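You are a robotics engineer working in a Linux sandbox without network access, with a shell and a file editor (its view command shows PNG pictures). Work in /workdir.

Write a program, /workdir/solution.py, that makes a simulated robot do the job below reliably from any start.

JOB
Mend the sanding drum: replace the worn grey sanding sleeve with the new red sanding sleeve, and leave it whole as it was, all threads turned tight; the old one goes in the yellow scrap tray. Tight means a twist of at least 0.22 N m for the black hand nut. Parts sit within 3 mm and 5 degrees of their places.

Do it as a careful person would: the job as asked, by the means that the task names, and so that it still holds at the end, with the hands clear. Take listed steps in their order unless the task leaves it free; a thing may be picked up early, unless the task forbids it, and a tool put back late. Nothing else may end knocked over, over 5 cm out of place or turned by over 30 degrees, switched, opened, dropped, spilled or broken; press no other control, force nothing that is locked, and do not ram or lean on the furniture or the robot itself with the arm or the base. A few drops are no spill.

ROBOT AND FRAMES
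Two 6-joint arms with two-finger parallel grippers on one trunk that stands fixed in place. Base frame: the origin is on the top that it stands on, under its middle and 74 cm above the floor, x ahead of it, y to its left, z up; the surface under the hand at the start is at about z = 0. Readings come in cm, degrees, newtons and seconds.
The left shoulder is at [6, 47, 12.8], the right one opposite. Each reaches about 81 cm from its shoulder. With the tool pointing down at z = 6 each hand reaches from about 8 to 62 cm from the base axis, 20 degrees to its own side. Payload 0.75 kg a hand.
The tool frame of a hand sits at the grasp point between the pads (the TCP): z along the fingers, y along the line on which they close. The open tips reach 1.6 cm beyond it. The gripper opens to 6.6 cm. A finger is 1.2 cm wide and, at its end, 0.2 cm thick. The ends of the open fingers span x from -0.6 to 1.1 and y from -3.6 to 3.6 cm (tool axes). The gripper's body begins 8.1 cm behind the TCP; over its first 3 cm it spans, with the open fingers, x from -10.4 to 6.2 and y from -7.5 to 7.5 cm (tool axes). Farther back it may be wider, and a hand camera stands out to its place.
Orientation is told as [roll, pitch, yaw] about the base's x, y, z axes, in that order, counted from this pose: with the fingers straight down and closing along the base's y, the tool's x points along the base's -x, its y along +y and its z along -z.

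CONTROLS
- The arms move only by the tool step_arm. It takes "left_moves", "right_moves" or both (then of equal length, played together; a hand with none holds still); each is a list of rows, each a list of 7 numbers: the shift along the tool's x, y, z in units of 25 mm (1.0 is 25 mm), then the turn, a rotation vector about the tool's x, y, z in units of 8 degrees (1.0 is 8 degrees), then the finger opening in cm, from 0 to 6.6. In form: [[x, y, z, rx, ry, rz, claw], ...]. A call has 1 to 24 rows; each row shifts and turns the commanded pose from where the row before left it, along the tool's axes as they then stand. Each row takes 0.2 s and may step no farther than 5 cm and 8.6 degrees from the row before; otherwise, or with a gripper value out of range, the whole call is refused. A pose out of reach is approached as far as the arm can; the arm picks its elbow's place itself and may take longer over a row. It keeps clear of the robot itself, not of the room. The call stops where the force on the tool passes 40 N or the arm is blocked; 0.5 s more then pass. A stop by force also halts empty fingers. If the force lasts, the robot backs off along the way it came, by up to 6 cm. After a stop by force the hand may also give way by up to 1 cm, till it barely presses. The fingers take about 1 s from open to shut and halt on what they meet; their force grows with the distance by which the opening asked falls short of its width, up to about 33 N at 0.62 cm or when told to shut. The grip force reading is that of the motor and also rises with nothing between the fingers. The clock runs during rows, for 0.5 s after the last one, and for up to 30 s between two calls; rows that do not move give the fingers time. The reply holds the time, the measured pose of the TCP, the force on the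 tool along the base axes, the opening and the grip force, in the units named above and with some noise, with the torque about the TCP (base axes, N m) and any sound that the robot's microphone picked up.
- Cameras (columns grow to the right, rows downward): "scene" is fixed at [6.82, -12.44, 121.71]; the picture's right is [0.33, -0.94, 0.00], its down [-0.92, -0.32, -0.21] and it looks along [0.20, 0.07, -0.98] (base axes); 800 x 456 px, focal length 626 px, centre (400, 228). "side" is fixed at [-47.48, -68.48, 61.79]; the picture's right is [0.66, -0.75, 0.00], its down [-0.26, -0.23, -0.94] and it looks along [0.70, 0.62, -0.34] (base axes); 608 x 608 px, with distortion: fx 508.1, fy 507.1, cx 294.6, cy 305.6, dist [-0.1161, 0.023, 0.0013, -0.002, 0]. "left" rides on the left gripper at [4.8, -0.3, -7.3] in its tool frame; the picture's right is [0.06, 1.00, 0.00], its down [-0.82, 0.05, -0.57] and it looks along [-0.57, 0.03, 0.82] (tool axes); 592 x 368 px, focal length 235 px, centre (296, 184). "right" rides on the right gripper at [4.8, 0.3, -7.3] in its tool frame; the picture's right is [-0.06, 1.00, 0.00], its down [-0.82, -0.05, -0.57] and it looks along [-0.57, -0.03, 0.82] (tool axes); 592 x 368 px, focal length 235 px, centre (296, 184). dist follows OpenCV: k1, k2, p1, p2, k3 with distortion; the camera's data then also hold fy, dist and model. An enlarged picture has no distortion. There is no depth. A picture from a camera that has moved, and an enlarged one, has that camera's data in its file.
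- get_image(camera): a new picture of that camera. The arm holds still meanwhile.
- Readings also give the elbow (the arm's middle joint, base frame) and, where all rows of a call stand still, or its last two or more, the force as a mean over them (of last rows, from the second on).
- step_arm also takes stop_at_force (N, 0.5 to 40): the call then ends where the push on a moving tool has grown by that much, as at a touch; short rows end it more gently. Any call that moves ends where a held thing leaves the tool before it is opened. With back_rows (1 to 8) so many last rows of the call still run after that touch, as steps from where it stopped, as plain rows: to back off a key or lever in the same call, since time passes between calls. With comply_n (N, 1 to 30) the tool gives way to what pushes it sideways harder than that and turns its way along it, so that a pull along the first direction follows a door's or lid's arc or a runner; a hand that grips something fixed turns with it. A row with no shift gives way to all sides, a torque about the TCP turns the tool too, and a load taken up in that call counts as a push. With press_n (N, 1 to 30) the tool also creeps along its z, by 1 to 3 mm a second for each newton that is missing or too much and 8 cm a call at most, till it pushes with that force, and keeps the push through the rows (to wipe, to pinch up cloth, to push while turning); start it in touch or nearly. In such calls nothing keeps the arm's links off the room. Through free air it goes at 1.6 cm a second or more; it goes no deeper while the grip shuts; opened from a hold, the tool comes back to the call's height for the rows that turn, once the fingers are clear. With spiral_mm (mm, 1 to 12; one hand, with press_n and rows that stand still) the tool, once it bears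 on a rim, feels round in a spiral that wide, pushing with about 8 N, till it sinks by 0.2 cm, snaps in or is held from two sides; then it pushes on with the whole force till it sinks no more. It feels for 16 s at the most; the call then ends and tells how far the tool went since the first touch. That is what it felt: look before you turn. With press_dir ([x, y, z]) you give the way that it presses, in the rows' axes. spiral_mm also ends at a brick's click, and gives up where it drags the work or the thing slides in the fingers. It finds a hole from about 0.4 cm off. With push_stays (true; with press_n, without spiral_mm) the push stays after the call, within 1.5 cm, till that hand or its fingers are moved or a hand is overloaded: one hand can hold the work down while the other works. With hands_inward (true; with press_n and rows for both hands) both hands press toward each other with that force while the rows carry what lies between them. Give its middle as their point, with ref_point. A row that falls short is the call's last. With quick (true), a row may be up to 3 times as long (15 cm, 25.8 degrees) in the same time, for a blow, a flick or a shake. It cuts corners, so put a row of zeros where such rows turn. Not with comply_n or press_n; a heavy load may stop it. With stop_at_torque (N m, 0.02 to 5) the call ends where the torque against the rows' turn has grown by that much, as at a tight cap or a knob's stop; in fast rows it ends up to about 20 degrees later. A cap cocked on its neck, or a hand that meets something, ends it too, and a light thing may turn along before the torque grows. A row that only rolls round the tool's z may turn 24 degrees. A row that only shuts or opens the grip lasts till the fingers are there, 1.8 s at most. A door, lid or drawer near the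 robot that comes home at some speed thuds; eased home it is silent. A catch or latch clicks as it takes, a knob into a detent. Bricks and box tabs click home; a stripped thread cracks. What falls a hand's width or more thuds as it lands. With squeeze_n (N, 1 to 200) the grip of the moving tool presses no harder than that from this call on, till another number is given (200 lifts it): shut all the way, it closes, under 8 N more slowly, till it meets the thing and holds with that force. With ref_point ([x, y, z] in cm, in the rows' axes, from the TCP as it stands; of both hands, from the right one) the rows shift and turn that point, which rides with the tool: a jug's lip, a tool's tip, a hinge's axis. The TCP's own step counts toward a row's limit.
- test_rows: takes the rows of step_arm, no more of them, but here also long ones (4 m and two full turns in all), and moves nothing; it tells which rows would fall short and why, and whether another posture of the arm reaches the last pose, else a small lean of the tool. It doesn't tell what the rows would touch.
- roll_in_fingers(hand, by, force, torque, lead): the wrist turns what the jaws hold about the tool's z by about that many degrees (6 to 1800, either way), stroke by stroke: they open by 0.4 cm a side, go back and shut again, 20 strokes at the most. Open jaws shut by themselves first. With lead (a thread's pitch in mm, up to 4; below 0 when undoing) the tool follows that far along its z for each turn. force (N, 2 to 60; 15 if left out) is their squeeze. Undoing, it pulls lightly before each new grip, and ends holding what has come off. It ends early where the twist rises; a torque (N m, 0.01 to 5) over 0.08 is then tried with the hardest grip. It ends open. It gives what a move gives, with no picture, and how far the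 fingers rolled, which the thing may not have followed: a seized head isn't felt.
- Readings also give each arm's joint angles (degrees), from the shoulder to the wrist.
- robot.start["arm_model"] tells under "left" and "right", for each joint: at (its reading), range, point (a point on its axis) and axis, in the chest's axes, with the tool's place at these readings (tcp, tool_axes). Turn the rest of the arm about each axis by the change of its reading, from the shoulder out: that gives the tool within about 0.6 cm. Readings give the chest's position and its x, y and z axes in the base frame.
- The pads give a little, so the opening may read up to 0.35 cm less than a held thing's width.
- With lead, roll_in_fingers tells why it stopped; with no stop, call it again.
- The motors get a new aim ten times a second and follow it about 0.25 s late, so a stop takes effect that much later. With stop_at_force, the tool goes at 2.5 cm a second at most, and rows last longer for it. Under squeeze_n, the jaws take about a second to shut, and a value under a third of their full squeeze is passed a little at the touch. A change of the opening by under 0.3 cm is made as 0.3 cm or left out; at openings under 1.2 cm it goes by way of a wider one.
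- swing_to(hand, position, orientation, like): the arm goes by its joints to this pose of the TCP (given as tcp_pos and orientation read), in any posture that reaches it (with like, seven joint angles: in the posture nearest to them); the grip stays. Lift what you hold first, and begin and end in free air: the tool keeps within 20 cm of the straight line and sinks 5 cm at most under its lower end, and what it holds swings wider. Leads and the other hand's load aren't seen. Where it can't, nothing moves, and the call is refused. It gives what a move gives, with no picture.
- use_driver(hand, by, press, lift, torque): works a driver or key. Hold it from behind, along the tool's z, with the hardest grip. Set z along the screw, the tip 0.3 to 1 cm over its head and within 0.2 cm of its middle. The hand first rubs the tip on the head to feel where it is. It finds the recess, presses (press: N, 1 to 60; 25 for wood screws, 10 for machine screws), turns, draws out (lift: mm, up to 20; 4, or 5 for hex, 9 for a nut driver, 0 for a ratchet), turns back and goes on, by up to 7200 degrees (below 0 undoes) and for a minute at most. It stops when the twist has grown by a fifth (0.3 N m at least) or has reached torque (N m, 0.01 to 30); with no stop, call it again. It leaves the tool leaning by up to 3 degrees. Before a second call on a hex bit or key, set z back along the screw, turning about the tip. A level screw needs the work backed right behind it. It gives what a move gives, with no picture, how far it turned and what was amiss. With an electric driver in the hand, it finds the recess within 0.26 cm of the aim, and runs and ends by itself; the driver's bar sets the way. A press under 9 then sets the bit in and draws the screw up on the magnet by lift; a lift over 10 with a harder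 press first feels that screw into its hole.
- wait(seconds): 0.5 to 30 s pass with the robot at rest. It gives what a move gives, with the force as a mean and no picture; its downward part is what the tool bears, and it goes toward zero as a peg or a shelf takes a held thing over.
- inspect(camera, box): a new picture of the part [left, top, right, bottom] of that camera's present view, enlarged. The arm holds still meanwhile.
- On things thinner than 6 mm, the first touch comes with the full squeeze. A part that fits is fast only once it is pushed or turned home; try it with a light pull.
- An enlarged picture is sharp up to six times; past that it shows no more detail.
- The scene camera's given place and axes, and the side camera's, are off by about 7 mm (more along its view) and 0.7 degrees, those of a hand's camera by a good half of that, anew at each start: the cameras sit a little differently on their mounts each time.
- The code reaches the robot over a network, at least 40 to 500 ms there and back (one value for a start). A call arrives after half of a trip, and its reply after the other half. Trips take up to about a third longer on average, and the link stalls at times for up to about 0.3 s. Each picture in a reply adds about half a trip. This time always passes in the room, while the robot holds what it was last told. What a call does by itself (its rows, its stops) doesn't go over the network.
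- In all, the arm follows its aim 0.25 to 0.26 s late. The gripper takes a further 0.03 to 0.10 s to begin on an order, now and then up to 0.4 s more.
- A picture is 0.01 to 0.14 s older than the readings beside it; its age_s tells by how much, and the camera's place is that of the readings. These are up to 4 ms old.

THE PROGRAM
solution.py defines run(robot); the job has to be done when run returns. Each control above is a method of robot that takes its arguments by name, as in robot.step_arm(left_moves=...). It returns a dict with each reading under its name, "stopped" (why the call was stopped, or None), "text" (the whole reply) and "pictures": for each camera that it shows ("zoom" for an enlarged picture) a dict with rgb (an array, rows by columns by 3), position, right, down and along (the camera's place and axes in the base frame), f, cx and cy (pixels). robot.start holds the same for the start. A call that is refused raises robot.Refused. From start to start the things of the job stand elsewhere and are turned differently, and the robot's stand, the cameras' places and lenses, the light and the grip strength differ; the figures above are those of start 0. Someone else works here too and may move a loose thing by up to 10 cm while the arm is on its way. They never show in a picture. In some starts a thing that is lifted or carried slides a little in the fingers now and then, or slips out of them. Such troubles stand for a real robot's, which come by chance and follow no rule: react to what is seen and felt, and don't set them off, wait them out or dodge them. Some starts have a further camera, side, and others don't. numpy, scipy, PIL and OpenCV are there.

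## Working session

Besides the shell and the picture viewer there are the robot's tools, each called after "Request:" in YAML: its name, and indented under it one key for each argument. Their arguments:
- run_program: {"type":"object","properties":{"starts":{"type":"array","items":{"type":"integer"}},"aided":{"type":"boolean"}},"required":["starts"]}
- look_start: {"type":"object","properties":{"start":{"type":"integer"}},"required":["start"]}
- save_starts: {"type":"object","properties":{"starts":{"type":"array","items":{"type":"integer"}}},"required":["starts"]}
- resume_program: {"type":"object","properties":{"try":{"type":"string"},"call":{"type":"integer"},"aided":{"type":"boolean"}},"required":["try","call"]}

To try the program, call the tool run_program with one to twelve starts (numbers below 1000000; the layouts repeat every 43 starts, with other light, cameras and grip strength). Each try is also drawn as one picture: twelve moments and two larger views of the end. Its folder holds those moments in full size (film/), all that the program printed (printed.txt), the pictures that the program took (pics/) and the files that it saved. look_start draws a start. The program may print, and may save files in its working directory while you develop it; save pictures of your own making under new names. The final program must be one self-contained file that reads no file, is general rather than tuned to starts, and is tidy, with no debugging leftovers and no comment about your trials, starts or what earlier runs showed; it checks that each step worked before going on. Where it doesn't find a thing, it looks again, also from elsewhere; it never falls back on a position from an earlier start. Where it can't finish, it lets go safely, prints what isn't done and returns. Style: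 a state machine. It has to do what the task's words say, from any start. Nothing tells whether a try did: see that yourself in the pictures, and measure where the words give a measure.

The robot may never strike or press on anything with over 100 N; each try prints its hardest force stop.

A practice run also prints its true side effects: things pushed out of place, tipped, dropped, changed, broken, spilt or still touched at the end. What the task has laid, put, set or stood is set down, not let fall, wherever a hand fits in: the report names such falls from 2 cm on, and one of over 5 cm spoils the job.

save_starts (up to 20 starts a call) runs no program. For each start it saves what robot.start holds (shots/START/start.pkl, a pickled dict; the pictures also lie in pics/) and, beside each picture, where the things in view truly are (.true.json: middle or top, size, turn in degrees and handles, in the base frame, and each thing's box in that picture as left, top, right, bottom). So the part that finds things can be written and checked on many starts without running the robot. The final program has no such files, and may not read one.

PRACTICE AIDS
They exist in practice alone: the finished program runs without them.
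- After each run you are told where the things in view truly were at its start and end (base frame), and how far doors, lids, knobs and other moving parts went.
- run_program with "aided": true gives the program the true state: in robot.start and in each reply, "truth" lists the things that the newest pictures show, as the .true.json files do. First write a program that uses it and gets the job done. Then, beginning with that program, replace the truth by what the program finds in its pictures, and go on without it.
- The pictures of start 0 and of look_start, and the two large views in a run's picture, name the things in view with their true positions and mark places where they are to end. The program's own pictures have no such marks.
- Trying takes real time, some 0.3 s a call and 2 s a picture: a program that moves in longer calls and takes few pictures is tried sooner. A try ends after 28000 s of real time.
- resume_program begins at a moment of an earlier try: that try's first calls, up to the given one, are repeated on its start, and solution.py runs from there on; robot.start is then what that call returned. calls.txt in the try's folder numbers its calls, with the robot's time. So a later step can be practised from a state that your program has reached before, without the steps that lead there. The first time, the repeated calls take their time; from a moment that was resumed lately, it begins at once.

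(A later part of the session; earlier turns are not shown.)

```bash
cd /workdir && cat src/p2_vision.py
```

```text
# ---------------------------------------------------------------- pictures

class View:
    """A picture, with its colours scaled so that the bench top is (1, 1, 1)."""

    def __init__(self, picture):
        self.rgb = np.ascontiguousarray(picture["rgb"])
        self.f = picture["f"]
        self.centre = np.array([picture["cx"], picture["cy"]]) - 0.5
        axes = np.c_[picture["right"], picture["down"], picture["along"]]
        self.camera = pose(picture["position"], Rotation.from_matrix(axes).as_matrix())
        image = self.rgb.astype(np.float32)
        some = cv2.blur(image, (5, 5))[::4, ::4].reshape(-1, 3) + 1
        light = some.mean(1)
        spread = some.max(1) / some.min(1)
        plain = (spread < max(1.4, np.percentile(spread, 20))) & (light >= np.percentile(light, 40))
        self.image = image / np.median(some[plain] if plain.any() else some, 0).astype(np.float32)
        self.hidden = np.zeros(image.shape[:2], np.uint8)

    def pixels(self, points):
        """Where points given in the camera's frame show."""
        return points[..., :2] / np.maximum(points[..., 2:], 0.5) * self.f + self.centre

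    def project(self, points):
        return self.pixels(carry(inverse(self.camera), points))

    def on_level(self, pixels, z):
        """Where the rays through these pixels meet the height z."""
        flat = (np.atleast_2d(pixels) - self.centre) / self.f
        rays = np.c_[flat, np.ones(len(flat))] @ self.camera[:3, :3].T
        eye = self.camera[:3, 3]
        return eye + rays * ((z - eye[2]) / np.minimum(rays[:, 2:], -0.05))

    def hide(self, points, margin=0.0):
        """Mark what lies behind a convex thing as not to be used."""
        hull = cv2.convexHull(np.round(self.project(points)).astype(np.int32))
        cv2.fillConvexPoly(self.hidden, hull, 1)
        if margin:
            cv2.polylines(self.hidden, [hull], True, 1, max(1, int(2 * margin * self.f)))

    def usable(self, pixels):
        height, width = self.hidden.shape
        x, y = np.round(pixels[..., 0]).astype(int), np.round(pixels[..., 1]).astype(int)
        inside = (x > 2) & (y > 2) & (x < width - 3) & (y < height - 3)
        return inside & (self.hidden[np.clip(y, 0, height - 1), np.clip(x, 0, width - 1)] == 0)

    def sample(self, pixels):
        p = np.asarray(pixels, np.float32)
        return cv2.remap(self.image, p[..., 0], p[..., 1], cv2.INTER_LINEAR,
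                         borderMode=cv2.BORDER_REPLICATE)


# An outline is an array of rows [point, next point, contrast]. Its edges run anticlockwise round
# what they enclose, and the contrast is the colour inside less that outside (zero: any).
ANY, DARK, LIGHT = (0, 0, 0), (-0.5, -0.5, -0.5), (0.5, 0.5, 0.5)
WARM, COOL, RED = (1, 0, -1), (-1, 0, 1), (0.7, -1.1, 0)


def edge_rows(points, following, contrast):
    return np.stack([points, following, np.broadcast_to(contrast, points.shape)], 1).astype(float)


def rim(radius, z, contrast, count=48, middle=(0, 0), lobe=0.0, phase=0.0):
    def at(t):
        r = radius * (1 + lobe * np.cos(5 * (t - phase)))
        return np.c_[middle[0] + r * np.cos(t), middle[1] + r * np.sin(t), np.full(count, z)]
    angles = np.arange(count) * 2 * np.pi / count
    return edge_rows(at(angles), at(angles + 0.01), contrast)


def segment(a, b, contrast, count=10):
    a, b = np.array(a, float), np.array(b, float)
    points = a + (b - a) * np.linspace(0.1, 0.9, count)[:, None]
    return edge_rows(points, points + (b - a) * 0.01, contrast)


def flanks(eye, radius, low, high, contrast, count=12):
    """The two straight sides of an upright cylinder as seen from eye."""
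    bearing = np.arctan2(eye[1], eye[0])
    half = np.arccos(min(1.0, radius / max(np.hypot(eye[0], eye[1]), 1e-6)))
    if half < 0.4:
        return np.zeros((0, 3, 3))
    a, b = [radius * np.array([np.cos(t), np.sin(t)]) for t in (bearing + half, bearing - half)]
    return np.r_[segment([*a, low], [*a, high], contrast, count),
                 segment([*b, high], [*b, low], contrast, count)]


def discs(radius, low, high, lobe=0.0, phase=0.0):
    """A solid on the z axis as rows of [z, radius, lobe, phase]."""
    levels = np.linspace(low, high, int((high - low) / 0.3) + 2)
    return np.array([[z, radius, lobe, phase] for z in levels])


def in_sight(eye, rows, solid, grow=0.1, skyline=False):
    """The rows that the solid does not hide; with skyline, nor stands behind."""
    z, radius, lobe, phase = solid.T
    points = rows[:, 0]
    drop = points[:, 2:] - eye[2]
    along = (z - eye[2]) / np.where(np.abs(drop) < 1e-6, 1e-6, drop)
    x, y = [eye[i] + along * (points[:, i:i + 1] - eye[i]) for i in (0, 1)]
    hit = np.hypot(x, y) < (radius + grow) * (1 + lobe * np.cos(5 * (np.arctan2(y, x) - phase)))
    hit &= (along > 0) & ((along < 0.9999) | (skyline & (along > 1.0001)))
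    return rows[~hit.any(1)]


def nut_solid(z=0.0, phase=0.0):
    return np.r_[discs(HUB_R, z, z + 1.7), discs(NUT_R, z + 1.91, z + 2.91, NUT_LOBE, phase),
                 [[z + NUT_H, 0.815 * NUT_R, NUT_LOBE, phase]]]


def nut_outline(eye, z=0.0, phase=0.0):
    rows = np.concatenate([rim(k * NUT_R, z + h, DARK, 60, lobe=NUT_LOBE, phase=phase)
                           for h, k in ((1.91, 1), (2.91, 1), (NUT_H, 0.815))])
    return in_sight(eye, rows, nut_solid(z, phase), -0.005, True)


def flange_solid(z=0.0):
    return discs(FLANGE_R, z + 0.05, z + FLANGE_H - 0.05)


def flange_outline(eye, z=0.0):
    rows = np.r_[rim(FLANGE_R, z + 0.05, ANY), rim(FLANGE_R, z + FLANGE_H - 0.05, ANY)]
    return in_sight(eye, rows, flange_solid(z), -0.005, True)


def base_outline(eye):
    """The screws and the far edges of the wooden base, and the rim of the drum's lower plate."""
    signs = [(1, -1), (1, 1), (-1, 1), (-1, -1)]
    rows = [rim(SCREW_R, BASE_TOP, COOL, 12, np.multiply(s, SCREW_AT)) for s in signs]
    corners = [np.r_[np.multiply(s, BASE_HALF), BASE_TOP - 0.1] for s in signs]
    for a, b in zip(corners, corners[1:] + corners[:1]):
        if np.cross(b - a, eye - a)[2] > 0:
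            rows.append(segment(a, b, WARM, 12))
    rows = in_sight(eye, np.concatenate(rows), discs(FLANGE_R, 4.0, SLEEVE_SEAT), 0.15)
    return np.r_[rows, rim(FLANGE_R + 0.01, SLEEVE_SEAT, ANY)]


def drum_outline(eye, phase=0.0):
    """The whole drum, with its nut turned to this phase."""
    rows = in_sight(eye, base_outline(eye), discs(SLEEVE_R, SLEEVE_SEAT, FLANGE_SEAT), 0.05)
    rows = np.r_[in_sight(eye, rows, flange_solid(FLANGE_SEAT)), flange_outline(eye, FLANGE_SEAT)]
    return np.r_[in_sight(eye, rows, nut_solid(NUT_SEAT, phase)), nut_outline(eye, NUT_SEAT, phase)]


def finger_outline(width):
    """The edges of the finger tips that the hand's camera sees, in the tool's frame."""
    rows = []
    for side in (-1, 1):
        for ends in ([(1.33, 1.15, -0.6), (0.89, 0.17, TIP)], [(0.89, -0.01, TIP), (-0.1, -0.01, TIP)],
                     [(-0.1, -0.01, TIP), (-1.19, 0.29, -1.4)]):
            a, b = (np.add(ends, [0, width / 2, 0]) * [1, side, 1])[::side]
            rows.append(segment(a, b, DARK))
    return np.concatenate(rows)


def finger_corners(width, side):
    corners = np.array([(0.9, 0, TIP), (-0.1, 0, TIP), (0.9, 0.2, TIP), (2.2, 3.2, -5.0),
                        (2.2, 0.6, -5.0), (-2.7, 0.7, -5.5), (-2.7, 3.5, -5.5)])
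    return (corners + [0, width / 2, 0]) * [1, side, 1]


def lay_over(view, seen, outline):
    """The outline's usable rows, with pixels and outward normals; seen is its pose in the camera."""
    rows = outline(inverse(seen)[:3, 3])
    ends = view.pixels(carry(seen, rows[:, :2]))
    along = unit(ends[:, 1] - ends[:, 0] + 1e-12)
    return rows, ends[:, 0], np.c_[-along[:, 1], along[:, 0]]


def edge_strength(change, contrast):
    """How well colour changes (rows, places, 3) agree with each row's contrast."""
    return np.where(contrast.any(1)[:, None], np.einsum("nsk,nk->ns", change, contrast),
                    0.6 * np.linalg.norm(change, axis=2))


def find_edges(view, pixels, normals, contrast, reach):
    """For each pixel the best edge within reach along its normal, and whether there is one."""
    steps = np.arange(-reach - 3, reach + 4.0)
    lines = pixels[:, None] + steps[:, None] * normals[:, None]
    across = np.c_[-normals[:, 1], normals[:, 0]][:, None]
    colours = sum(view.sample(lines + k * across) for k in (-1.5, 0, 1.5)) / 3
    strength = edge_strength(-gaussian_filter1d(colours, 1.0, axis=1, order=1), contrast)
    best = np.argmax((strength * np.exp(-0.6 * (steps / reach) ** 2))[:, 3:-3], 1) + 3
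    a, b, c = [strength[np.arange(len(pixels)), best + k] for k in (-1, 0, 1)]
    offset = steps[best] + np.clip(0.5 * (a - c) / np.minimum(a - 2 * b + c, -1e-6), -1, 1)
    edges = pixels + offset[:, None] * normals
    return edges, (b > 0.012) & (b >= a) & (b >= c) & view.usable(edges)


def slide_to_match(view, T, outline, reach):
    """Move a pose across the picture, by up to reach pixels, to where its outline fits best."""
    seen = inverse(view.camera) @ T
    rows, pixels, normals = lay_over(view, seen, outline)
    scale = 0.25 if reach > 40 else 0.5
    small = cv2.resize(view.image, None, fx=scale, fy=scale, interpolation=cv2.INTER_AREA)
    small = cv2.GaussianBlur(small, (0, 0), 1.0)
    shown = 1 - cv2.resize(view.hidden, small.shape[1::-1], interpolation=cv2.INTER_NEAREST)
    n = int(reach * scale)
    slopes = [np.pad(cv2.Sobel(small, -1, *d) / 8 * shown[..., None], ((2 * n,) * 2,) * 2 + ((0, 0),))
              for d in ((1, 0), (0, 1))]
    score = np.zeros((2 * n + 1) ** 2)
    for (x, y), normal, row in zip(np.round(pixels * scale).astype(int) + n, normals, rows):
        patches = [s[y:y + 2 * n + 1, x:x + 2 * n + 1] for s in slopes]
        if min(x, y) >= 0 and patches[0].size == 3 * score.size:
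            change = -(patches[0] * normal[0] + patches[1] * normal[1]).reshape(1, -1, 3)
            score += np.clip(edge_strength(change, row[2:])[0], -0.05, 0.05)
    move = (np.array(np.unravel_index(np.argmax(score), (2 * n + 1,) * 2))[::-1] - n) / scale
    a, b = [unit(np.r_[(pixels.mean(0) + d - view.centre) / view.f, 1]) for d in (0, move)]
    return view.camera @ pose(rotation=turn(np.cross(a, b))) @ seen


def fit_outline(view, T, outline, slack, reaches=(12, 9, 6, 4, 3, 3)):
    """Refine a pose on the picture's edges; slack is how far it may be off (cm, cm, cm, deg, ...).

    Returns the pose and the share of the outline that lies on edges.
    """
    stiffness = np.diag((np.asarray(slack, float) * np.r_[1, 1, 1, [np.pi / 180] * 3]) ** -2)
    first = seen = inverse(view.camera) @ T
    share = 0.0
    for reach in reaches:
        rows, pixels, normals = lay_over(view, seen, outline)
        usable = view.usable(pixels)
        if usable.sum() < 12:
            return T, 0.0
        rows, pixels, normals = rows[usable], pixels[usable], normals[usable]
        edges, found = find_edges(view, pixels, normals, rows[:, 2], reach)
        points, edges, normals = rows[found, 0], edges[found], normals[found]
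        for _ in range(3):
            inside = carry(seen, points)
            miss = np.sum((view.pixels(inside) - edges) * normals, 1)
            slope = np.c_[normals, -np.sum(normals * inside[:, :2], 1) / inside[:, 2]]
            slope = (slope * view.f / inside[:, 2:]) @ seen[:3, :3]
            J = np.c_[slope, np.cross(points, slope)]
            weight = 1 / (1 + (5 * miss / reach) ** 2) / (0.7 * reach) ** 2
            pull = J.T @ (weight * miss) + stiffness @ twist_of(inverse(first) @ seen)
            seen = seen @ twist(-np.linalg.solve(J.T @ (J * weight[:, None]) + stiffness, pull))
        share = np.sum(np.abs(miss) < 1.3) / len(rows)
    return view.camera @ seen, share
```

```bash
cd /workdir && cat src/p3_arm.py src/dev.py
```

```text
# ---------------------------------------------------------------- the arm

class Chain:
    """The left arm's kinematics, from the robot's own model."""

    def __init__(self, start):
        model = start["arm_model"]["left"]
        self.used = [i for i, axis in enumerate(model["axis"]) if np.linalg.norm(axis) > 0.5]
        chest = pose(start["chest position"], np.transpose(start["chest axes"]))
        self.home = np.radians(model["at"])[self.used]
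        self.limits = np.radians(model["range"])[self.used]
        self.points = carry(chest, model["point"])[self.used]
        self.axes = unit(np.array(model["axis"])[self.used] @ chest[:3, :3].T)
        tool_axes = Rotation.from_matrix(np.transpose(model["tool_axes"])).as_matrix()
        self.tool = chest @ pose(model["tcp"], tool_axes)
        self.shoulder = self.points[1]

    def forward(self, q):
        """The tool's pose and the Jacobian at these joint angles."""
        T, axes, points = np.eye(4), [], []
        for axis, point, R in zip(self.axes, self.points, turn(self.axes * (q - self.home)[:, None])):
            axes.append(T[:3, :3] @ axis)
            points.append(carry(T, point))
            T = T @ pose(point - R @ point, R)
        T = T @ self.tool
        return T, np.c_[np.cross(axes, T[:3, 3] - np.array(points)), axes].T

    def solve(self, T, q):
        """The joint angles near q that put the tool at T, or None."""
        for _ in range(40):
            now, J = self.forward(q)
            miss = np.r_[T[:3, 3] - now[:3, 3], rotvec_of(T[:3, :3] @ now[:3, :3].T)]
            step = np.linalg.lstsq(J, miss, rcond=None)[0]
            q = q + step / max(1, np.abs(step).max() / 0.3)
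            if np.abs(miss).max() < 1e-4:
                return q
        return None


class Arm:
    """Moves the left hand to true poses, allowing for joint offsets, sag and friction."""

    def __init__(self, robot):
        self.robot = robot
        self.chain = Chain(robot.start)
        self.offsets, self.shift = np.zeros(6), np.zeros(3)
        self.claw = OPEN
        self.take(robot.start)
        self.anchor()
        first = View(robot.start["pictures"]["left"])
        self.lens = first.f, np.array(first.rgb.shape[1::-1])
        self.told_mount = self.mount = inverse(self.chain.forward(self.q)[0]) @ first.camera

    def take(self, reply):
        """Note the readings of a reply."""
        self.reply = reply
        axes = Rotation.from_euler("xyz", reply["left_orientation"], degrees=True).as_matrix() @ DOWN
        rough = np.radians(reply["left_joint angles"])[self.chain.used]
        fine = self.chain.solve(pose(reply["left_tcp_pos"], axes), rough)
        self.q = rough if fine is None else fine
        self.width = reply["left_grip_width"]

    def anchor(self):
        """Go on from where the hand is, after a call that moved the command by itself."""
        self.command = self.q
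        self.lead = np.zeros(6)
        self.goal = self.tool()

    def tool(self, q=None):
        """The tool's true pose."""
        return shifted(self.chain.forward((self.q if q is None else q) + self.offsets)[0], self.shift)

    def joints_for(self, T, near):
        q = self.chain.solve(shifted(T, -self.shift), near + self.offsets)
        return None if q is None else q - self.offsets

    def bearing(self, place):
        return np.degrees(np.arctan2(*(np.asarray(place)[:2] - self.chain.shoulder[:2])[::-1]))

    def reaches(self, T):
        """Whether the pose is in reach, with room left at every joint."""
        waist = self.bearing(T[:3, 3])
        roll = (np.degrees(np.arctan2(-T[0, 1], T[1, 1])) - waist + 180) % 360 - 180
        q = self.joints_for(T, np.radians([-waist, 15, 70, 0, 95, roll]))
        room = np.radians([5, 4, 16, 60, 4, 15])
        return q is not None and np.all((q > self.chain.limits[:, 0] + room)
                                        & (q < self.chain.limits[:, 1] - room))

    def send(self, commands, **options):
        """Run the command through these joint angles. Returns why it stopped, or None."""
        for first in range(0, len(commands), 24):
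            rows, before = [], self.chain.forward(self.command)[0]
            for q in commands[first:first + 24]:
                after = self.chain.forward(q)[0]
                step = twist_of(inverse(before) @ after)
                rows.append([float(v) for v in (*step[:3] / 2.5, *np.degrees(step[3:]) / 8, self.claw)])
                before, self.command = after, q
            self.take(self.robot.step_arm(left_moves=rows, **options))
            stop = self.reply["stopped"] or ("out of reach" in self.reply["text"] and "out of reach")
            if stop:
                self.anchor()
                return stop
        return None

    def move(self, *goals, step=2.0, rest=1, **options):
        """Go through these poses in straight lines. Returns why it stopped, or None."""
        commands, q, start = [], self.command - self.lead, self.goal
        for goal in goals:
            way, spin = goal[:3, 3] - start[:3, 3], rotvec_of(start[:3, :3].T @ goal[:3, :3])
            count = int(max(np.linalg.norm(way) / step, np.degrees(np.linalg.norm(spin)) / 7)) + 1
            for k in np.arange(1, count + 1) / count:
                q = self.joints_for(pose(start[:3, 3] + k * way, start[:3, :3] @ turn(k * spin)), q)
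                if q is None:
                    raise Trouble("a place is out of the arm's reach")
                commands.append(q + self.lead)
            start = goal
        self.goal = start
        return self.send(commands + commands[-1:] * rest, **options)

    def settle(self, within=0.05, height_within=0.15, tries=8):
        """Feed the error back until the hand stands at its goal."""
        aim = self.joints_for(self.goal, self.q)
        for attempt in range(tries):
            miss = self.tool()[:3, 3] - self.goal[:3, 3]
            tilt = angle_between(self.tool()[:3, 2], self.goal[:3, 2])
            ease = 1 + attempt / 6
            if np.hypot(*miss[:2]) < within * ease and abs(miss[2]) < height_within * ease \
                    and tilt < 0.5 * ease:
                break
            gain = 0.9 if attempt == 0 else np.array([0.7, 0.9, 0.6, 0.7, 0.6, 0.7])
            self.lead = np.clip(self.lead + gain * (aim - self.q), -0.07, 0.07)
            if self.send([aim + self.lead] * 2):
                break

    def grip(self, claw, squeeze=200):
        self.claw = claw
        self.send([self.command] * 3, squeeze_n=squeeze)
        return self.width

    def look(self, at=None, span=12.0):
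        """A picture of the hand's camera with its true pose: all of it, or span cm round a point."""
        f, size = self.lens
        if at is None:
            picture = self.robot.get_image(camera="left")["pictures"]["left"]
        else:
            inside = carry(inverse(self.tool() @ self.mount), at)
            box = size / np.clip(size[1] * np.linalg.norm(inside) / (f * span), 1, 4)
            corner = np.clip(inside[:2] / max(inside[2], 1) * f + (size - box) / 2, 0, size - box)
            picture = self.robot.inspect(
                camera="left", box=[int(v) for v in (*corner, *(corner + box))])["pictures"]["zoom"]
        view = View(picture)
        q = self.chain.solve(view.camera @ inverse(self.told_mount), self.q)
        view.q = self.q = self.q if q is None else q
        view.tool = self.tool()
        view.camera = view.tool @ self.mount
        for side in (-1, 1):
            view.hide(carry(view.tool, finger_corners(self.width, side)), 0.008)
        return view

    def calibrate(self, sightings, fixed, fingers_mount):
        """Fit joint offsets and camera mount to sightings (joints, pose in the camera) of a
        fixed upright thing near the place fixed. Returns the thing's pose."""
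        def parts(x):
            return x[:6], x[6:9], fingers_mount @ twist(x[9:15]), pose(
                np.r_[fixed[:2], 0], turn(UP * x[15]))

        def misses(x):
            self.offsets, self.shift, self.mount, thing = parts(x)
            out = []
            for q, seen in sightings:
                miss = twist_of(inverse(thing @ middle) @ self.tool(q) @ self.mount @ seen @ middle)
                out += [miss[:3] / 0.04, np.degrees(miss[3:]) / 0.15]
            tips = carry(self.mount @ inverse(fingers_mount), [0, 0, 1]) - [0, 0, 1]
            return np.concatenate(out + [np.degrees(x[:6]) / [1, 0.7, 1, 3, 3, 3], x[6:9] / [2, 2, 0.6],
                                         tips / 0.03, np.degrees(x[12:]) / [0.4, 0.4, 0.4, 3]])

        middle = pose([0, 0, FLANGE_SEAT])
        x = least_squares(misses, np.zeros(16), loss="soft_l1", x_scale="jac").x
        self.fit_error = np.sqrt(np.mean(misses(x)[:6 * len(sightings)] ** 2))
        self.goal = self.tool(self.command - self.lead)
        return parts(x)[3]




# ---- dev only
import pickle, sys, traceback
class Spy:
    def __init__(s, robot):
        s.r = robot; s.start = robot.start; s.Refused = robot.Refused; s.log = []; s.n = 0; s.f = open('trace.txt', 'w'); s.truth = {}
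        s.note_truth(robot.start)
    def note_truth(s, r):
        for t in r.get('truth') or []:
            if 'centre' in t: s.truth[t['name']] = t
    def __getattr__(s, name):
        def call(**k):
            r = getattr(s.r, name)(**k); s.n += 1; s.note_truth(r)
            s.log.append((name, k, {a: (b if a != 'pictures' else {c: {x: y for x, y in p.items() if x != 'rgb'} for c, p in b.items()}) for a, b in r.items()}))
            o = {a: b for a, b in k.items() if not a.endswith('moves')}
            if 'left_tcp_pos' in r:
                extra = [l for l in r['text'].split('\n') if not l.startswith(('left_', 'right_', 'chest', 't:', 'left joints allow'))]
                s.say(f"{s.n} {name} n{len(k.get('left_moves', []))} {o or ''} t{r['t']} {r['left_tcp_pos']} {r['left_orientation']} F{r['left_ft_force']} Mz{r['left_moment'][2]} w{r['left_grip_width']} g{r['left_gripper_force']} {extra or ''}")
            else: s.say(f"{s.n} {name} {o}")
            return r
        return call
    def say(s, *a): print(*a, file=s.f, flush=True)
    def where(s, name):
        for k, t in s.truth.items():
            if name in k: return t
    def snap(s, X, half=45, cam='side'):
        p = s.side if cam == 'side' else s.scene
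        d = np.asarray(X, float) - p['position']; u = np.array([d @ p['right'], d @ p['down']]) / (d @ p['along']) * p['f'] + [p['cx'], p['cy']]
        return s.inspect(camera=cam, box=[int(u[0] - half), int(u[1] - half), int(u[0] + half), int(u[1] + half)])
    def close(s): pickle.dump(s.log, open('log.pkl', 'wb')); s.f.close()
np.set_printoptions(precision=2, suppress=True, linewidth=200)
def overlay(view, T, outline):
    im = view.rgb.copy(); rows, px, n = lay_over(view, inverse(view.camera) @ T, outline)
    for a, ok in zip(px, view.usable(px)):
        if np.abs(a).max() < 5000: cv2.circle(im, tuple(np.round(a * 16).astype(int)), 14, (0, 255, 0) if ok else (255, 0, 255), -1, cv2.LINE_AA, 4)
    return im
```

```bash
cd /workdir && cat e_cal.py e7.py tr.py vtools.py; ls runs/010_start1 runs/010_start1/pics runs/010_start1/film
```

```text
def calib(arm, spy, D):
    yaw = arm.bearing(D); R = hand_down(yaw); out = -R[:, 0]; side = R[:, 1]
    arm.move(pose(D + [0, 0, 27] - 4 * out, R), rest=3)
    v = arm.look(carry(arm.tool(), [0, 0, 0.5]), 7); v.hidden[:] = 0
    ol = lambda eye: finger_outline(arm.width)
    T = slide_to_match(v, v.tool, ol, 70); T = pose(T[:3, 3], v.tool[:3, :3])
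    T, sh = fit_outline(v, T, ol, [1, 1, 1, .3, .3, .3], (25, 20, 14, 9, 6, 4, 3, 3))
    arm.mount = fm = inverse(T) @ v.camera; spy.say('fingers', sh, twist_of(fm @ inverse(arm.told_mount)))
    S = []; drum = pose(D); ph = np.pi; ol = lambda eye: drum_outline(eye, ph)
    for o, s, z, dy in [(-4, 0, 27, 0), (-1, 0, 23, -70), (-1, 0, 23, 70), (-10, 0, 21, 0), (-3, -10, 22, 50), (-4, 9, 22, -50), (0, 0, 21, 0)]:
        arm.move(pose(D + [0, 0, z] + o * out + s * side, hand_down(yaw + dy)), rest=4)
        v = arm.look(D + [0, 0, 10], 20 if not S else 15)
        T = slide_to_match(v, drum, ol, 100); T = slide_to_match(v, T, ol, 30)
        T, sh = fit_outline(v, T, ol, [1, 1, 1, 4, 4, 4], (16, 12, 9, 6, 4, 3, 3))
        if sh > .5: S.append((v.q, inverse(v.camera) @ T))
        drum = arm.calibrate(S, D, fm); spy.say('cal', round(sh, 2), round(arm.fit_error, 2), np.degrees(arm.offsets), arm.shift, twist_of(arm.mount @ inverse(fm)))
    return drum, yaw
def rollto(arm, angle, dz=0., rate=20., **o):
    q0 = arm.command - arm.lead; n = int(abs(angle - np.degrees(q0[5])) / rate) + 1
    qz = arm.joints_for(shifted(arm.goal, UP * dz), q0); qz[5] = np.radians(angle)
    arm.goal = arm.tool(qz)
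    return arm.send([q0 + (qz - q0) * k / n + arm.lead for k in range(1, n + 1)] + [qz + arm.lead], **o)
def lower(arm, z_end, spy, step=.25, cap=14, steer=.5, tag=''):
    out = []
    for i in range(45):
        miss = arm.goal[:3, 3] - arm.tool()[:3, 3]; miss[2] = 0
        rot = rotvec_of(arm.goal[:3, :3] @ arm.tool()[:3, :3].T)
        arm.lead = arm.lead + np.linalg.solve(arm.chain.forward(arm.q + arm.offsets)[1], np.r_[miss, rot] * steer)
        arm.command = arm.command  # lead changes take effect in the move
        g = shifted(arm.goal, -UP * step); q = arm.joints_for(g, arm.q); arm.goal = g
        st = arm.send([q + arm.lead] * 3)
        F = arm.reply.get('left_mean force', arm.reply['left_ft_force']); T = arm.tool()
        out.append(f"{T[2,3]:.2f}/{F[2]:.0f}/{10*np.hypot(*(T[:2,3]-g[:2,3])):.1f}")
        if st or F[2] > cap or T[2, 3] < z_end: break
    spy.say('lower', tag, ' '.join(out))
    return arm.tool()[2, 3]
def run(robot):
    spy = Spy(robot); spy.side = robot.start['pictures']['side']
    try:
        arm = Arm(spy); D = np.array(spy.where('nut')['centre']) * [1, 1, 0]
        RED = np.array(spy.where('red')['centre']) * [1, 1, 0]; TR = np.array(spy.where('tray')['centre']) * [1, 1, 0]
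        drum, yaw = calib(arm, spy, D); R = hand_down(yaw)
        at = lambda t: spy.say(t, arm.tool()[:3, 3], np.degrees(arm.q[5]).round(1))
        def T(P, z, dx=0.):
            R = hand_down(arm.bearing(P)); return pose(P + UP * z - R[:, 0] * dx, R)
        def go(P, z, dx=0., top=23):
            arm.move(at_height(arm.goal, top), T(P, top, dx), T(P, z, dx)); arm.settle()
        def snap(P, z, n):
            spy.snap(P + UP * z, 35); t = spy.where(n); spy.say(n, t['centre'], t['tilt'], t['foot_top_z'])
        arm.move(T(D, 19)); arm.settle(); arm.move(T(D, 16.3), step=.7); arm.claw = 5.2
        for i in range(7):
            arm.grip(5.2); rollto(arm, -160); arm.goal = pose(D + [0, 0, 16.3 + .11 * i], arm.goal[:3, :3]); arm.settle(.08, .25)
            arm.grip(0, 25); rollto(arm, 160, .11)
        arm.move(at_height(arm.goal, 22), step=.7); rollto(arm, 0); arm.look(carry(arm.tool(), [0, 0, 3]), 10)
        N = np.array([22, 6, 0]); F = np.array([38, 32, 0])
        go(N, 5); lower(arm, 0, spy, tag='nut'); arm.grip(6.6); snap(N, 3, 'nut')
        arm.move(at_height(arm.goal, 9), rest=3); arm.look(N + UP * 2, 10)
        go(D, 18, .3); arm.look(D + UP * 12, 11); arm.move(T(D, 13.9, .3), step=.7); arm.settle(); at('flange'); arm.grip(0, 15); at('flange'); snap(D, 14, 'flange')
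        arm.move(at_height(arm.goal, 18), step=.3); arm.settle(); arm.look(D + UP * 13, 11); snap(D, 14, 'flange')
        go(F, 3.5, .3); arm.look(F, 11); lower(arm, 0, spy, tag='flange'); arm.grip(6.6); snap(F, 2, 'flange')
        arm.move(at_height(arm.goal, 7), rest=3); arm.look(F, 10)
        go(D, 17, .2); arm.look(D + UP * 11, 11); arm.move(T(D, 11.2, .2), step=.7); arm.settle(); at('sleeve'); arm.grip(0, 8); at('sleeve')
        for k in range(8):
            arm.move(shifted(arm.goal, UP * 1.1), step=.4); at('pull')
        snap(D, 13, 'grey'); arm.move(at_height(arm.goal, 23), step=.5); snap(D, 15, 'grey'); arm.look(D + UP * 15, 12)
        go(TR, 9, .2); lower(arm, 0, spy, tag='grey'); arm.grip(6.6); snap(TR, 5, 'grey')
        go(D, 19); arm.look(D + UP * 11, 11)
        go(RED, 12, .2, 20); arm.look(RED + UP * 5, 11); arm.move(T(RED, 6.6, .2), step=.7); arm.settle(); arm.grip(0, 12); at('red')
        arm.move(at_height(arm.goal, 12)); arm.move(T(D + [-6, -4, 0], 23)); go(D, 22.5, .2); arm.look(D + UP * 16, 13)
        arm.move(T(D, 20, .2), step=.7); arm.settle(); arm.look(D + UP * 15, 13); snap(D, 14, 'red')
        lower(arm, 10, spy, tag='red', cap=18); snap(D, 11, 'red'); arm.grip(6.6)
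        go(D, 17, .2); arm.look(D + UP * 11, 11)
        go(F, 5, .3); arm.move(T(F, 1.8, .3), step=.7); arm.settle(); arm.grip(0, 15); at('flange')
        go(D, 17.3, .3); arm.look(D + UP * 13, 11); snap(D, 15, 'flange'); lower(arm, 10, spy, tag='flange'); snap(D, 14, 'flange'); arm.grip(6.6)
        go(N, 7); arm.move(T(N, 3.0), step=.7); arm.settle(); arm.grip(0, 25); at('nut')
        go(D, 18.8); arm.look(D + UP * 15, 11); snap(D, 15, 'nut'); lower(arm, 10, spy, tag='nut'); snap(D, 15, 'nut')
    finally: spy.close()
import sys,re
# compact trace: merges each note with the preceding call's force/width
L=open(sys.argv[1]).read().split('\n'); last=''
for l in L:
    m=re.match(r'(\d+) (\w+) ',l)
    if m:
        if ' F[' in l:
            last=m.group(1)+' '+l[l.index(' F['):]
            if l.rstrip().endswith(']'): print('  !',last[:260])
    elif l: print(l[:170],'|',last[:70])
import json,cv2,numpy as np
def load(path):
    p={k:(np.array(v) if isinstance(v,list) else v) for k,v in json.load(open(path.replace('.png','.json'))).items()}
    p['rgb']=np.ascontiguousarray(cv2.imread(path)[...,::-1]); return p
def ray(p,u):
    u=np.asarray(u,float)
    d=np.outer((u[...,0]-p['cx'])/p['f'],p['right'])+np.outer((u[...,1]-p['cy'])/p['f'],p['down'])+p['along']
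    return d
def onz(p,u,z):
    d=ray(p,u); return p['position']+d*((z-p['position'][2])/d[:,2])[:,None]
def tile(ims,n,path,size=None):
    if size: ims=[cv2.resize(i,(size[0],int(i.shape[0]*size[0]/i.shape[1])),interpolation=cv2.INTER_AREA) for i in ims]
    H=max(i.shape[0] for i in ims);W=max(i.shape[1] for i in ims)
    o=np.zeros((H*((len(ims)+n-1)//n),W*n,3),np.uint8)
    for k,i in enumerate(ims): o[k//n*H:k//n*H+i.shape[0],k%n*W:k%n*W+i.shape[1]]=i
    cv2.imwrite(path,o[...,::-1])
runs/010_start1:
calls.txt
film
film.png
log.pkl
pics
printed.txt
solution.py
trace.txt

runs/010_start1/film:
00_0s.png
01_21s.png
02_46s.png
03_66s.png
04_84s.png
05_101s.png
06_129s.png
07_154s.png
08_182s.png
09_218s.png
10_274s.png
11_319s.png

runs/010_start1/pics:
000_left.json
000_left.png
000_right.json
000_right.png
000_scene.json
000_scene.png
000_side.json
000_side.png
002_zoom.json
002_zoom.png
005_zoom.json
005_zoom.png
007_zoom.json
007_zoom.png
011_zoom.json
011_zoom.png
013_zoom.json
013_zoom.png
016_zoom.json
016_zoom.png
019_zoom.json
019_zoom.png
021_zoom.json
021_zoom.png
087_zoom.json
087_zoom.png
107_zoom.json
107_zoom.png
109_zoom.json
109_zoom.png
118_zoom.json
118_zoom.png
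128_zoom.json
128_zoom.png
138_zoom.json
138_zoom.png
139_zoom.json
139_zoom.png
146_zoom.json
146_zoom.png
159_zoom.json
159_zoom.png
161_zoom.json
161_zoom.png
168_zoom.json
168_zoom.png
181_zoom.json
181_zoom.png
183_zoom.json
183_zoom.png
184_zoom.json
184_zoom.png
227_zoom.json
227_zoom.png
230_zoom.json
230_zoom.png
```

```bash
cd /workdir && python3 tr.py runs/010_start1/trace.txt | tail -45; cat runs/010_start1/printed.txt | tail -20; grep -n "^18[0-9] \|^22[0-9] \|^23[0-9] " runs/010_start1/trace.txt | cut -c1-200
```

```text
fingers 0.9666666666666667 [-0.46  0.25 -0.2  -0.   -0.    0.  ] | 1  F[-6.7, 7.6, -5.9] Mz-0.01 w6.59 g0.2 
cal 0.84 0.03 [ 0.43 -0.04 -0.08 -3.62 -0.98 -1.87] [-1.04 -0.88 -0.  ] [ 0. -0. -0. -0. -0.  0.] | 3  F[-5.8, 7.6, -4.2] Mz0.0 w6.59 g0.0 
cal 0.8 0.32 [ 0.37  0.35 -0.03 -3.67 -1.31 -2.38] [-1.2  -0.72  0.27] [ 0.   -0.01 -0.    0.   -0.    0.  ] | 5  F[-5.2, 4.3, -1.1] Mz0.0 w6.59 g0.1 
cal 0.9 0.6 [ 0.25  0.37 -0.32 -3.62 -0.99 -3.52] [-1.16 -0.73  0.11] [-0.04 -0.02 -0.   -0.   -0.    0.  ] | 8  F[-0.9, 1.3, 1.2] Mz-0.04 w6.59 g0.0 
cal 0.89 0.6 [ 0.34  0.25 -0.22 -3.61 -0.94 -2.59] [-1.08 -0.74  0.06] [-0.04 -0.03 -0.   -0.   -0.    0.  ] | 10  F[7.1, -6.6, 3.2] Mz0.07 w6.59 g0.0 
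cal 0.9 0.66 [ 0.33  0.44 -0.36 -3.56 -0.99 -2.64] [-1.13 -0.67  0.11] [-0.03 -0.03 -0.   -0.   -0.    0.  ] | 12  F[-5.2, 9.4, -4.6] Mz-0.01 w6.59 g0.1 
cal 0.88 0.64 [ 0.32  0.54 -0.39 -3.55 -1.05 -2.75] [-1.16 -0.63  0.18] [-0.03 -0.03 -0.   -0.   -0.    0.  ] | 14  F[-5.3, 2.0, -4.9] Mz0.07 w6.59 g0.0 
cal 0.84 0.63 [ 0.32  0.57 -0.4  -3.55 -1.07 -2.73] [-1.16 -0.62  0.19] [-0.04 -0.03 -0.   -0.   -0.    0.  ] | 16  F[-7.9, 8.4, -4.6] Mz-0.01 w6.59 g0.0 
lower nut 4.83/2/1.4 4.71/4/1.0 4.44/4/1.0 4.05/2/0.7 3.85/3/0.9 3.53/3/0.3 3.24/3/0.2 3.23/8/0.4 3.23/12/0.3 3.27/16/1.2 | 81  F[-0.6, 0.8, 16.6] Mz-0.01 w3.85 g22.4 
nut [22.1, 6.1, 1.7] 0 [0.0, 3.3] | 82  F[1.1, -1.4, 3.5] Mz0.01 w6.55 g0.0 
flange [35.98 14.52 13.9 ] 1.2 | 100  F[-8.5, 7.7, -2.8] Mz-0.01 w6.55 g0.0 
flange [35.98 14.45 13.9 ] 1.2 | 101  F[-7.5, 8.3, 0.1] Mz0.03 w4.82 g12.5 
flange [35.8, 14.7, 12.7] 0 [12.1, 13.3] | 101  F[-7.5, 8.3, 0.1] Mz0.03 w4.82 g12.5 
flange [35.8, 14.9, 16.9] 1 [16.2, 17.5] | 110  F[4.8, -5.0, 3.1] Mz-0.01 w4.82 g12.5 
lower flange 3.26/2/1.0 3.13/3/1.6 2.93/3/0.9 2.67/3/0.5 2.29/3/1.1 1.97/3/0.8 1.79/3/0.4 1.78/8/1.6 1.70/12/2.6 1.66/16/2.7 | 128  F[0.9, 1.3, 15.0] Mz-0.07 w4.7 g14.1 
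flange [38.5, 32.0, 0.6] 0 [0.0, 1.2] | 129  F[6.5, 7.1, 15.5] Mz-0.13 w6.44 g0.0 
sleeve [35.95 14.58 11.32] 1.1 | 140  F[1.6, -2.8, 4.5] Mz0.0 w6.59 g0.0 
sleeve [35.93 14.62 11.15] 1.0 | 141  F[-2.5, 1.4, 2.6] Mz-0.04 w4.44 g8.6 
pull [35.79 14.71 11.5 ] 0.9 | 142  F[-5.6, 4.8, -4.3] Mz0.01 w4.42 g7.5 
pull [35.8  14.73 12.21] 1.1 | 143  F[-4.8, 3.7, -4.8] Mz0.0 w4.42 g8.4 
pull [35.77 14.71 12.84] 1.2 | 144  F[-2.4, 0.6, -6.4] Mz0.02 w4.42 g7.6 
pull [35.85 14.63 13.92] 1.4 | 145  F[-2.5, 3.0, -5.4] Mz0.04 w4.42 g8.4 
pull [35.86 14.66 14.68] 1.4 | 146  F[-1.5, 0.4, -5.4] Mz0.03 w4.42 g8.0 
pull [35.84 14.64 15.67] 1.2 | 147  F[-0.3, 0.0, -5.5] Mz0.06 w4.42 g8.1 
pull [35.98 14.54 16.73] 1.1 | 148  F[0.2, -0.7, -5.6] Mz0.05 w4.42 g8.2 
pull [36.04 14.49 17.97] 1.1 | 149  F[-0.4, 1.3, -5.7] Mz0.01 w4.42 g8.0 
grey [36.0, 14.6, 15.2] 1 [11.4, 19.0] | 149  F[-0.4, 1.3, -5.7] Mz0.01 w4.42 g8.0 
grey [36.0, 14.6, 16.8] 2 [12.9, 20.7] | 151  F[-3.9, 3.5, -6.0] Mz0.06 w4.42 g8.4 
lower grey 8.82/1/1.3 8.78/3/2.5 8.68/9/2.4 8.58/9/1.2 8.40/11/0.6 8.21/11/1.0 7.96/11/0.6 7.72/11/0.2 7.47/11/0.2 7.10/10/0.3 6.89/8/0.5 6.64/8/0.7 6.29/7/0.6 6.03/7/0.7 | 190  F[0.2, 0.7, 22.0] Mz-0.09 w4.14 g5.8 
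grey [22.8, 22.7, 2.6] 90 [-0.6, 5.9] | 191  F[1.8, 3.9, 19.2] Mz-0.19 w6.45 g0.0 
Traceback (most recent call last):
  File "solution.py", line 609, in run
    go(RED, 12, .2, 20); arm.look(RED + UP * 5, 11); arm.move(T(RED, 6.6, .2), step=.7); arm.settle(); arm.grip(0, 12); at('red')
    ~~^^^^^^^^^^^^^^^^^
  File "solution.py", line 588, in go
    arm.move(at_height(arm.goal, top), T(P, top, dx), T(P, z, dx)); arm.settle()
    ~~~~~~~~^^^^^^^^^^^^^^^^^^^^^^^^^^^^^^^^^^^^^^^^^^^^^^^^^^^^^^
  File "solution.py", line 435, in move
    raise Trouble("a place is out of the arm's reach")
<run_path>.Trouble: a place is out of the arm's reach
208:180 step_arm n3  t297.1 [22.24, 24.65, 4.19] [-2.7, 0.6, -49.8] F[0.3, -0.7, 4.8] Mz-0.05 w4.42 g7.8 
209:181 step_arm n3  t298.5 [22.24, 24.71, 3.99] [-2.7, 0.7, -49.8] F[-0.4, -0.8, 5.5] Mz-0.05 w4.42 g8.3 
210:182 step_arm n3  t299.8 [22.23, 24.76, 3.76] [-2.7, 0.7, -49.7] F[1.6, -2.2, 5.0] Mz-0.05 w4.42 g7.8 
211:183 step_arm n3  t301.1 [22.18, 24.84, 3.5] [-2.9, 1.2, -49.4] F[-0.9, -1.8, 5.3] Mz-0.08 w4.42 g7.9 
212:184 step_arm n3  t302.4 [22.3, 24.82, 3.25] [-2.7, 0.9, -49.4] F[1.3, -1.0, 5.4] Mz-0.01 w4.42 g7.8 
213:185 step_arm n3  t303.6 [22.34, 24.79, 3.01] [-2.7, 0.8, -49.4] F[0.9, -0.2, 8.7] Mz0.03 w4.42 g8.1 
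214:186 step_arm n3  t304.9 [22.39, 24.75, 2.84] [-2.7, 0.6, -49.4] F[0.6, -1.0, 11.5] Mz-0.02 w4.42 g8.2 
215:187 step_arm n3  t306.7 [22.25, 24.86, 2.43] [-2.6, 1.2, -49.4] F[2.2, -1.2, 7.6] Mz-0.04 w4.2 g8.0 
216:188 step_arm n3  t308.0 [22.27, 24.83, 2.27] [-2.6, 1.0, -49.4] F[0.2, -0.3, 8.1] Mz0.01 w4.17 g6.9 
217:189 step_arm n3  t309.3 [22.28, 24.83, 2.11] [-2.6, 0.9, -49.3] F[1.4, -1.5, 14.7] Mz-0.04 w4.14 g6.5 
```

View /workdir/runs/010_start1/film.png

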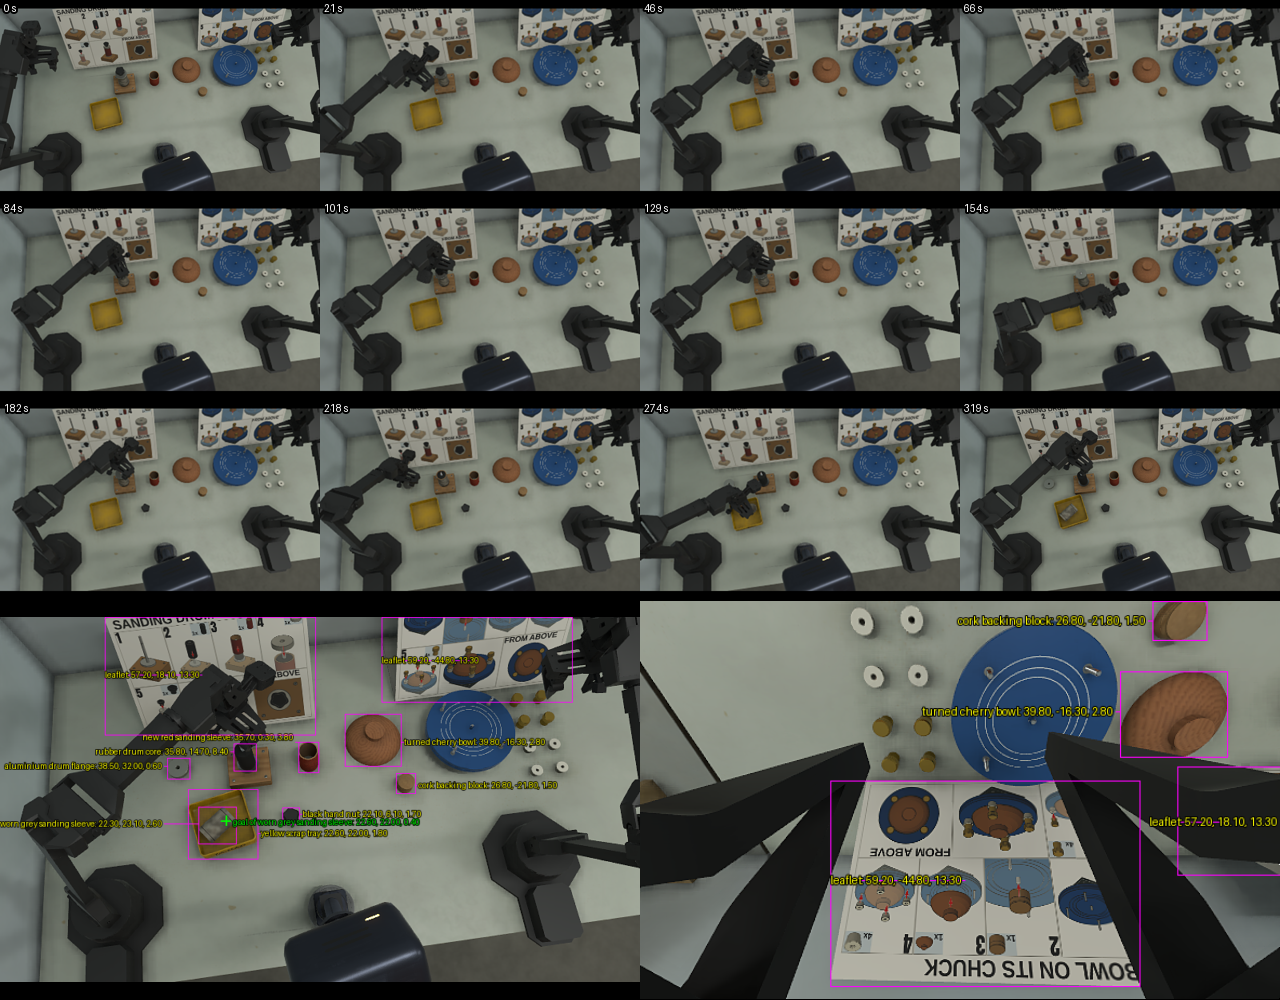

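```bash
cd /workdir && awk '$1>=149 && $1<=193' runs/010_start1/trace.txt | cut -c1-170; grep "lower grey" runs/010_start1/trace.txt
```

```text
149 step_arm n4  t257.1 [36.1, 14.82, 18.07] [-3.5, 3.0, -44.2] F[-0.4, 1.3, -5.7] Mz0.01 w4.42 g8.0 
150 inspect {'camera': 'side', 'box': [219, 309, 289, 379]}
151 step_arm n7  t259.4 [36.16, 14.72, 21.54] [-3.5, 2.5, -44.4] F[-3.9, 3.5, -6.0] Mz0.06 w4.42 g8.4 
152 inspect {'camera': 'side', 'box': [219, 301, 289, 371]}
153 inspect {'camera': 'left', 'box': [137, 4, 450, 199]}
154 step_arm n19  t264.5 [22.06, 24.72, 9.03] [-2.9, 0.2, -50.1] F[1.4, 0.2, 10.4] Mz-0.03 w4.44 g7.6 
155 step_arm n2  t265.6 [22.02, 24.82, 8.88] [-2.9, 0.7, -50.1] F[-2.8, 5.0, 6.7] Mz0.01 w4.44 g8.6 
156 step_arm n2  t266.6 [22.02, 24.85, 8.71] [-3.1, 1.2, -50.2] F[-5.3, 5.1, 5.0] Mz0.02 w4.44 g7.8 
157 step_arm n2  t267.7 [22.04, 24.82, 8.71] [-3.1, 1.5, -50.2] F[-6.5, 6.6, 2.4] Mz0.02 w4.42 g8.0 
158 step_arm n2  t268.8 [22.06, 24.8, 8.72] [-3.1, 1.5, -50.2] F[-4.3, 4.8, -2.7] Mz-0.03 w4.42 g7.9 
159 step_arm n2  t269.9 [22.06, 24.78, 8.76] [-3.2, 1.5, -50.2] F[0.8, 0.7, -0.6] Mz-0.01 w4.42 g7.8 
160 step_arm n3  t271.2 [22.2, 24.63, 8.76] [-3.2, 0.9, -50.2] F[-1.3, -0.3, 1.4] Mz-0.03 w4.42 g7.4 
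161 step_arm n3  t272.4 [22.28, 24.54, 8.72] [-3.2, 0.5, -50.1] F[1.5, -1.7, 3.0] Mz-0.04 w4.42 g8.0 
162 step_arm n3  t273.7 [22.27, 24.55, 8.61] [-3.1, 0.4, -50.1] F[1.5, -2.1, 9.7] Mz-0.05 w4.42 g7.7 
163 step_arm n3  t275.0 [22.2, 24.64, 8.51] [-3.2, 0.5, -50.1] F[1.5, -2.5, 8.7] Mz0.0 w4.42 g8.3 
164 step_arm n3  t276.3 [22.17, 24.7, 8.33] [-3.1, 0.4, -50.1] F[0.6, 0.8, 9.9] Mz-0.01 w4.42 g7.7 
165 step_arm n3  t277.6 [22.2, 24.67, 8.14] [-2.9, 0.5, -50.1] F[-0.8, 1.1, 10.2] Mz-0.01 w4.42 g7.9 
166 step_arm n3  t278.9 [22.17, 24.7, 7.89] [-2.9, 0.9, -49.8] F[-0.5, 0.8, 9.8] Mz-0.02 w4.42 g8.2 
167 step_arm n3  t280.1 [22.13, 24.71, 7.65] [-2.9, 0.8, -49.8] F[1.0, 1.1, 11.1] Mz0.01 w4.42 g8.0 
168 step_arm n3  t281.4 [22.11, 24.74, 7.41] [-2.9, 0.8, -49.8] F[0.4, 0.4, 10.4] Mz-0.02 w4.42 g8.1 
169 step_arm n3  t282.7 [22.12, 24.71, 7.04] [-3.1, 1.0, -49.8] F[-0.3, 0.1, 9.3] Mz-0.03 w4.42 g8.4 
170 step_arm n3  t284.2 [22.12, 24.69, 6.83] [-3.1, 1.1, -49.8] F[-0.2, -0.1, 8.4] Mz0.01 w4.42 g8.1 
171 step_arm n3  t285.5 [22.08, 24.74, 6.58] [-3.1, 1.0, -50.3] F[-0.2, -1.3, 7.8] Mz0.02 w4.42 g7.4 
172 step_arm n3  t286.8 [22.15, 24.68, 6.24] [-3.0, 1.1, -50.2] F[-0.1, -1.4, 6.1] Mz-0.02 w4.42 g8.3 
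173 step_arm n3  t288.1 [22.09, 24.75, 5.98] [-3.0, 1.1, -50.2] F[-0.2, -1.1, 6.5] Mz-0.06 w4.42 g7.7 
174 step_arm n3  t289.4 [22.17, 24.79, 5.78] [-3.0, 1.1, -50.0] F[-0.4, -1.1, 6.5] Mz-0.04 w4.42 g7.5 
175 step_arm n3  t290.6 [22.26, 24.79, 5.45] [-2.8, 0.7, -49.5] F[0.6, 0.0, 6.2] Mz0.03 w4.42 g7.6 
176 step_arm n3  t291.9 [22.2, 24.83, 5.24] [-2.8, 0.7, -49.5] F[0.8, 0.3, 6.8] Mz0.05 w4.42 g8.5 
177 step_arm n3  t293.2 [22.12, 24.86, 4.89] [-2.5, 1.4, -49.4] F[-0.8, 2.3, 4.3] Mz0.0 w4.42 g7.6 
178 step_arm n3  t294.5 [22.15, 24.74, 4.7] [-2.7, 1.3, -49.9] F[-0.7, 0.1, 4.6] Mz-0.02 w4.42 g7.7 
179 step_arm n3  t295.8 [22.22, 24.68, 4.48] [-2.7, 1.1, -50.0] F[0.0, -1.8, 5.1] Mz-0.05 w4.42 g8.2 
180 step_arm n3  t297.1 [22.24, 24.65, 4.19] [-2.7, 0.6, -49.8] F[0.3, -0.7, 4.8] Mz-0.05 w4.42 g7.8 
181 step_arm n3  t298.5 [22.24, 24.71, 3.99] [-2.7, 0.7, -49.8] F[-0.4, -0.8, 5.5] Mz-0.05 w4.42 g8.3 
182 step_arm n3  t299.8 [22.23, 24.76, 3.76] [-2.7, 0.7, -49.7] F[1.6, -2.2, 5.0] Mz-0.05 w4.42 g7.8 
183 step_arm n3  t301.1 [22.18, 24.84, 3.5] [-2.9, 1.2, -49.4] F[-0.9, -1.8, 5.3] Mz-0.08 w4.42 g7.9 
184 step_arm n3  t302.4 [22.3, 24.82, 3.25] [-2.7, 0.9, -49.4] F[1.3, -1.0, 5.4] Mz-0.01 w4.42 g7.8 
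185 step_arm n3  t303.6 [22.34, 24.79, 3.01] [-2.7, 0.8, -49.4] F[0.9, -0.2, 8.7] Mz0.03 w4.42 g8.1 
186 step_arm n3  t304.9 [22.39, 24.75, 2.84] [-2.7, 0.6, -49.4] F[0.6, -1.0, 11.5] Mz-0.02 w4.42 g8.2 
187 step_arm n3  t306.7 [22.25, 24.86, 2.43] [-2.6, 1.2, -49.4] F[2.2, -1.2, 7.6] Mz-0.04 w4.2 g8.0 
188 step_arm n3  t308.0 [22.27, 24.83, 2.27] [-2.6, 1.0, -49.4] F[0.2, -0.3, 8.1] Mz0.01 w4.17 g6.9 
189 step_arm n3  t309.3 [22.28, 24.83, 2.11] [-2.6, 0.9, -49.3] F[1.4, -1.5, 14.7] Mz-0.04 w4.14 g6.5 
190 step_arm n3  t310.6 [22.29, 24.82, 2.1] [-2.6, 0.9, -49.3] F[0.2, 0.7, 22.0] Mz-0.09 w4.14 g5.8 
191 step_arm n3 {'squeeze_n': 200} t312.3 [22.46, 24.8, 2.12] [-2.2, 0.4, -49.9] F[1.8, 3.9, 19.2] Mz-0.19 w6.45 g0.0 
192 inspect {'camera': 'side', 'box': [148, 346, 218, 416]}
193 step_arm n24  t318.1 [35.36, 14.98, 19.6] [-3.6, 1.7, -45.1] F[2.4, -1.8, 4.1] Mz-0.07 w6.59 g0.0 
lower grey 8.82/1/1.3 8.78/3/2.5 8.68/9/2.4 8.58/9/1.2 8.40/11/0.6 8.21/11/1.0 7.96/11/0.6 7.72/11/0.2 7.47/11/0.2 7.10/10/0.3 6.89/8/0.5 6.64/8/0.7 6.29/7/0.6 6.03/7/0.7 5.83/6/0.4 5.51/6/0.9 5.30/6/0.7 4.95/4/1.1 4.75/5/0.5 4.53/5/1.0 4.24/5/1.4 4.04/6/0.8 3.81/5/0.3 3.54/5/0.7 3.30/5/0.8 3.06/9/1.0 2.89/11/1.5 2.47/8/0.6 2.31/9/0.3 2.15/12/0.3 2.14/21/0.3
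```

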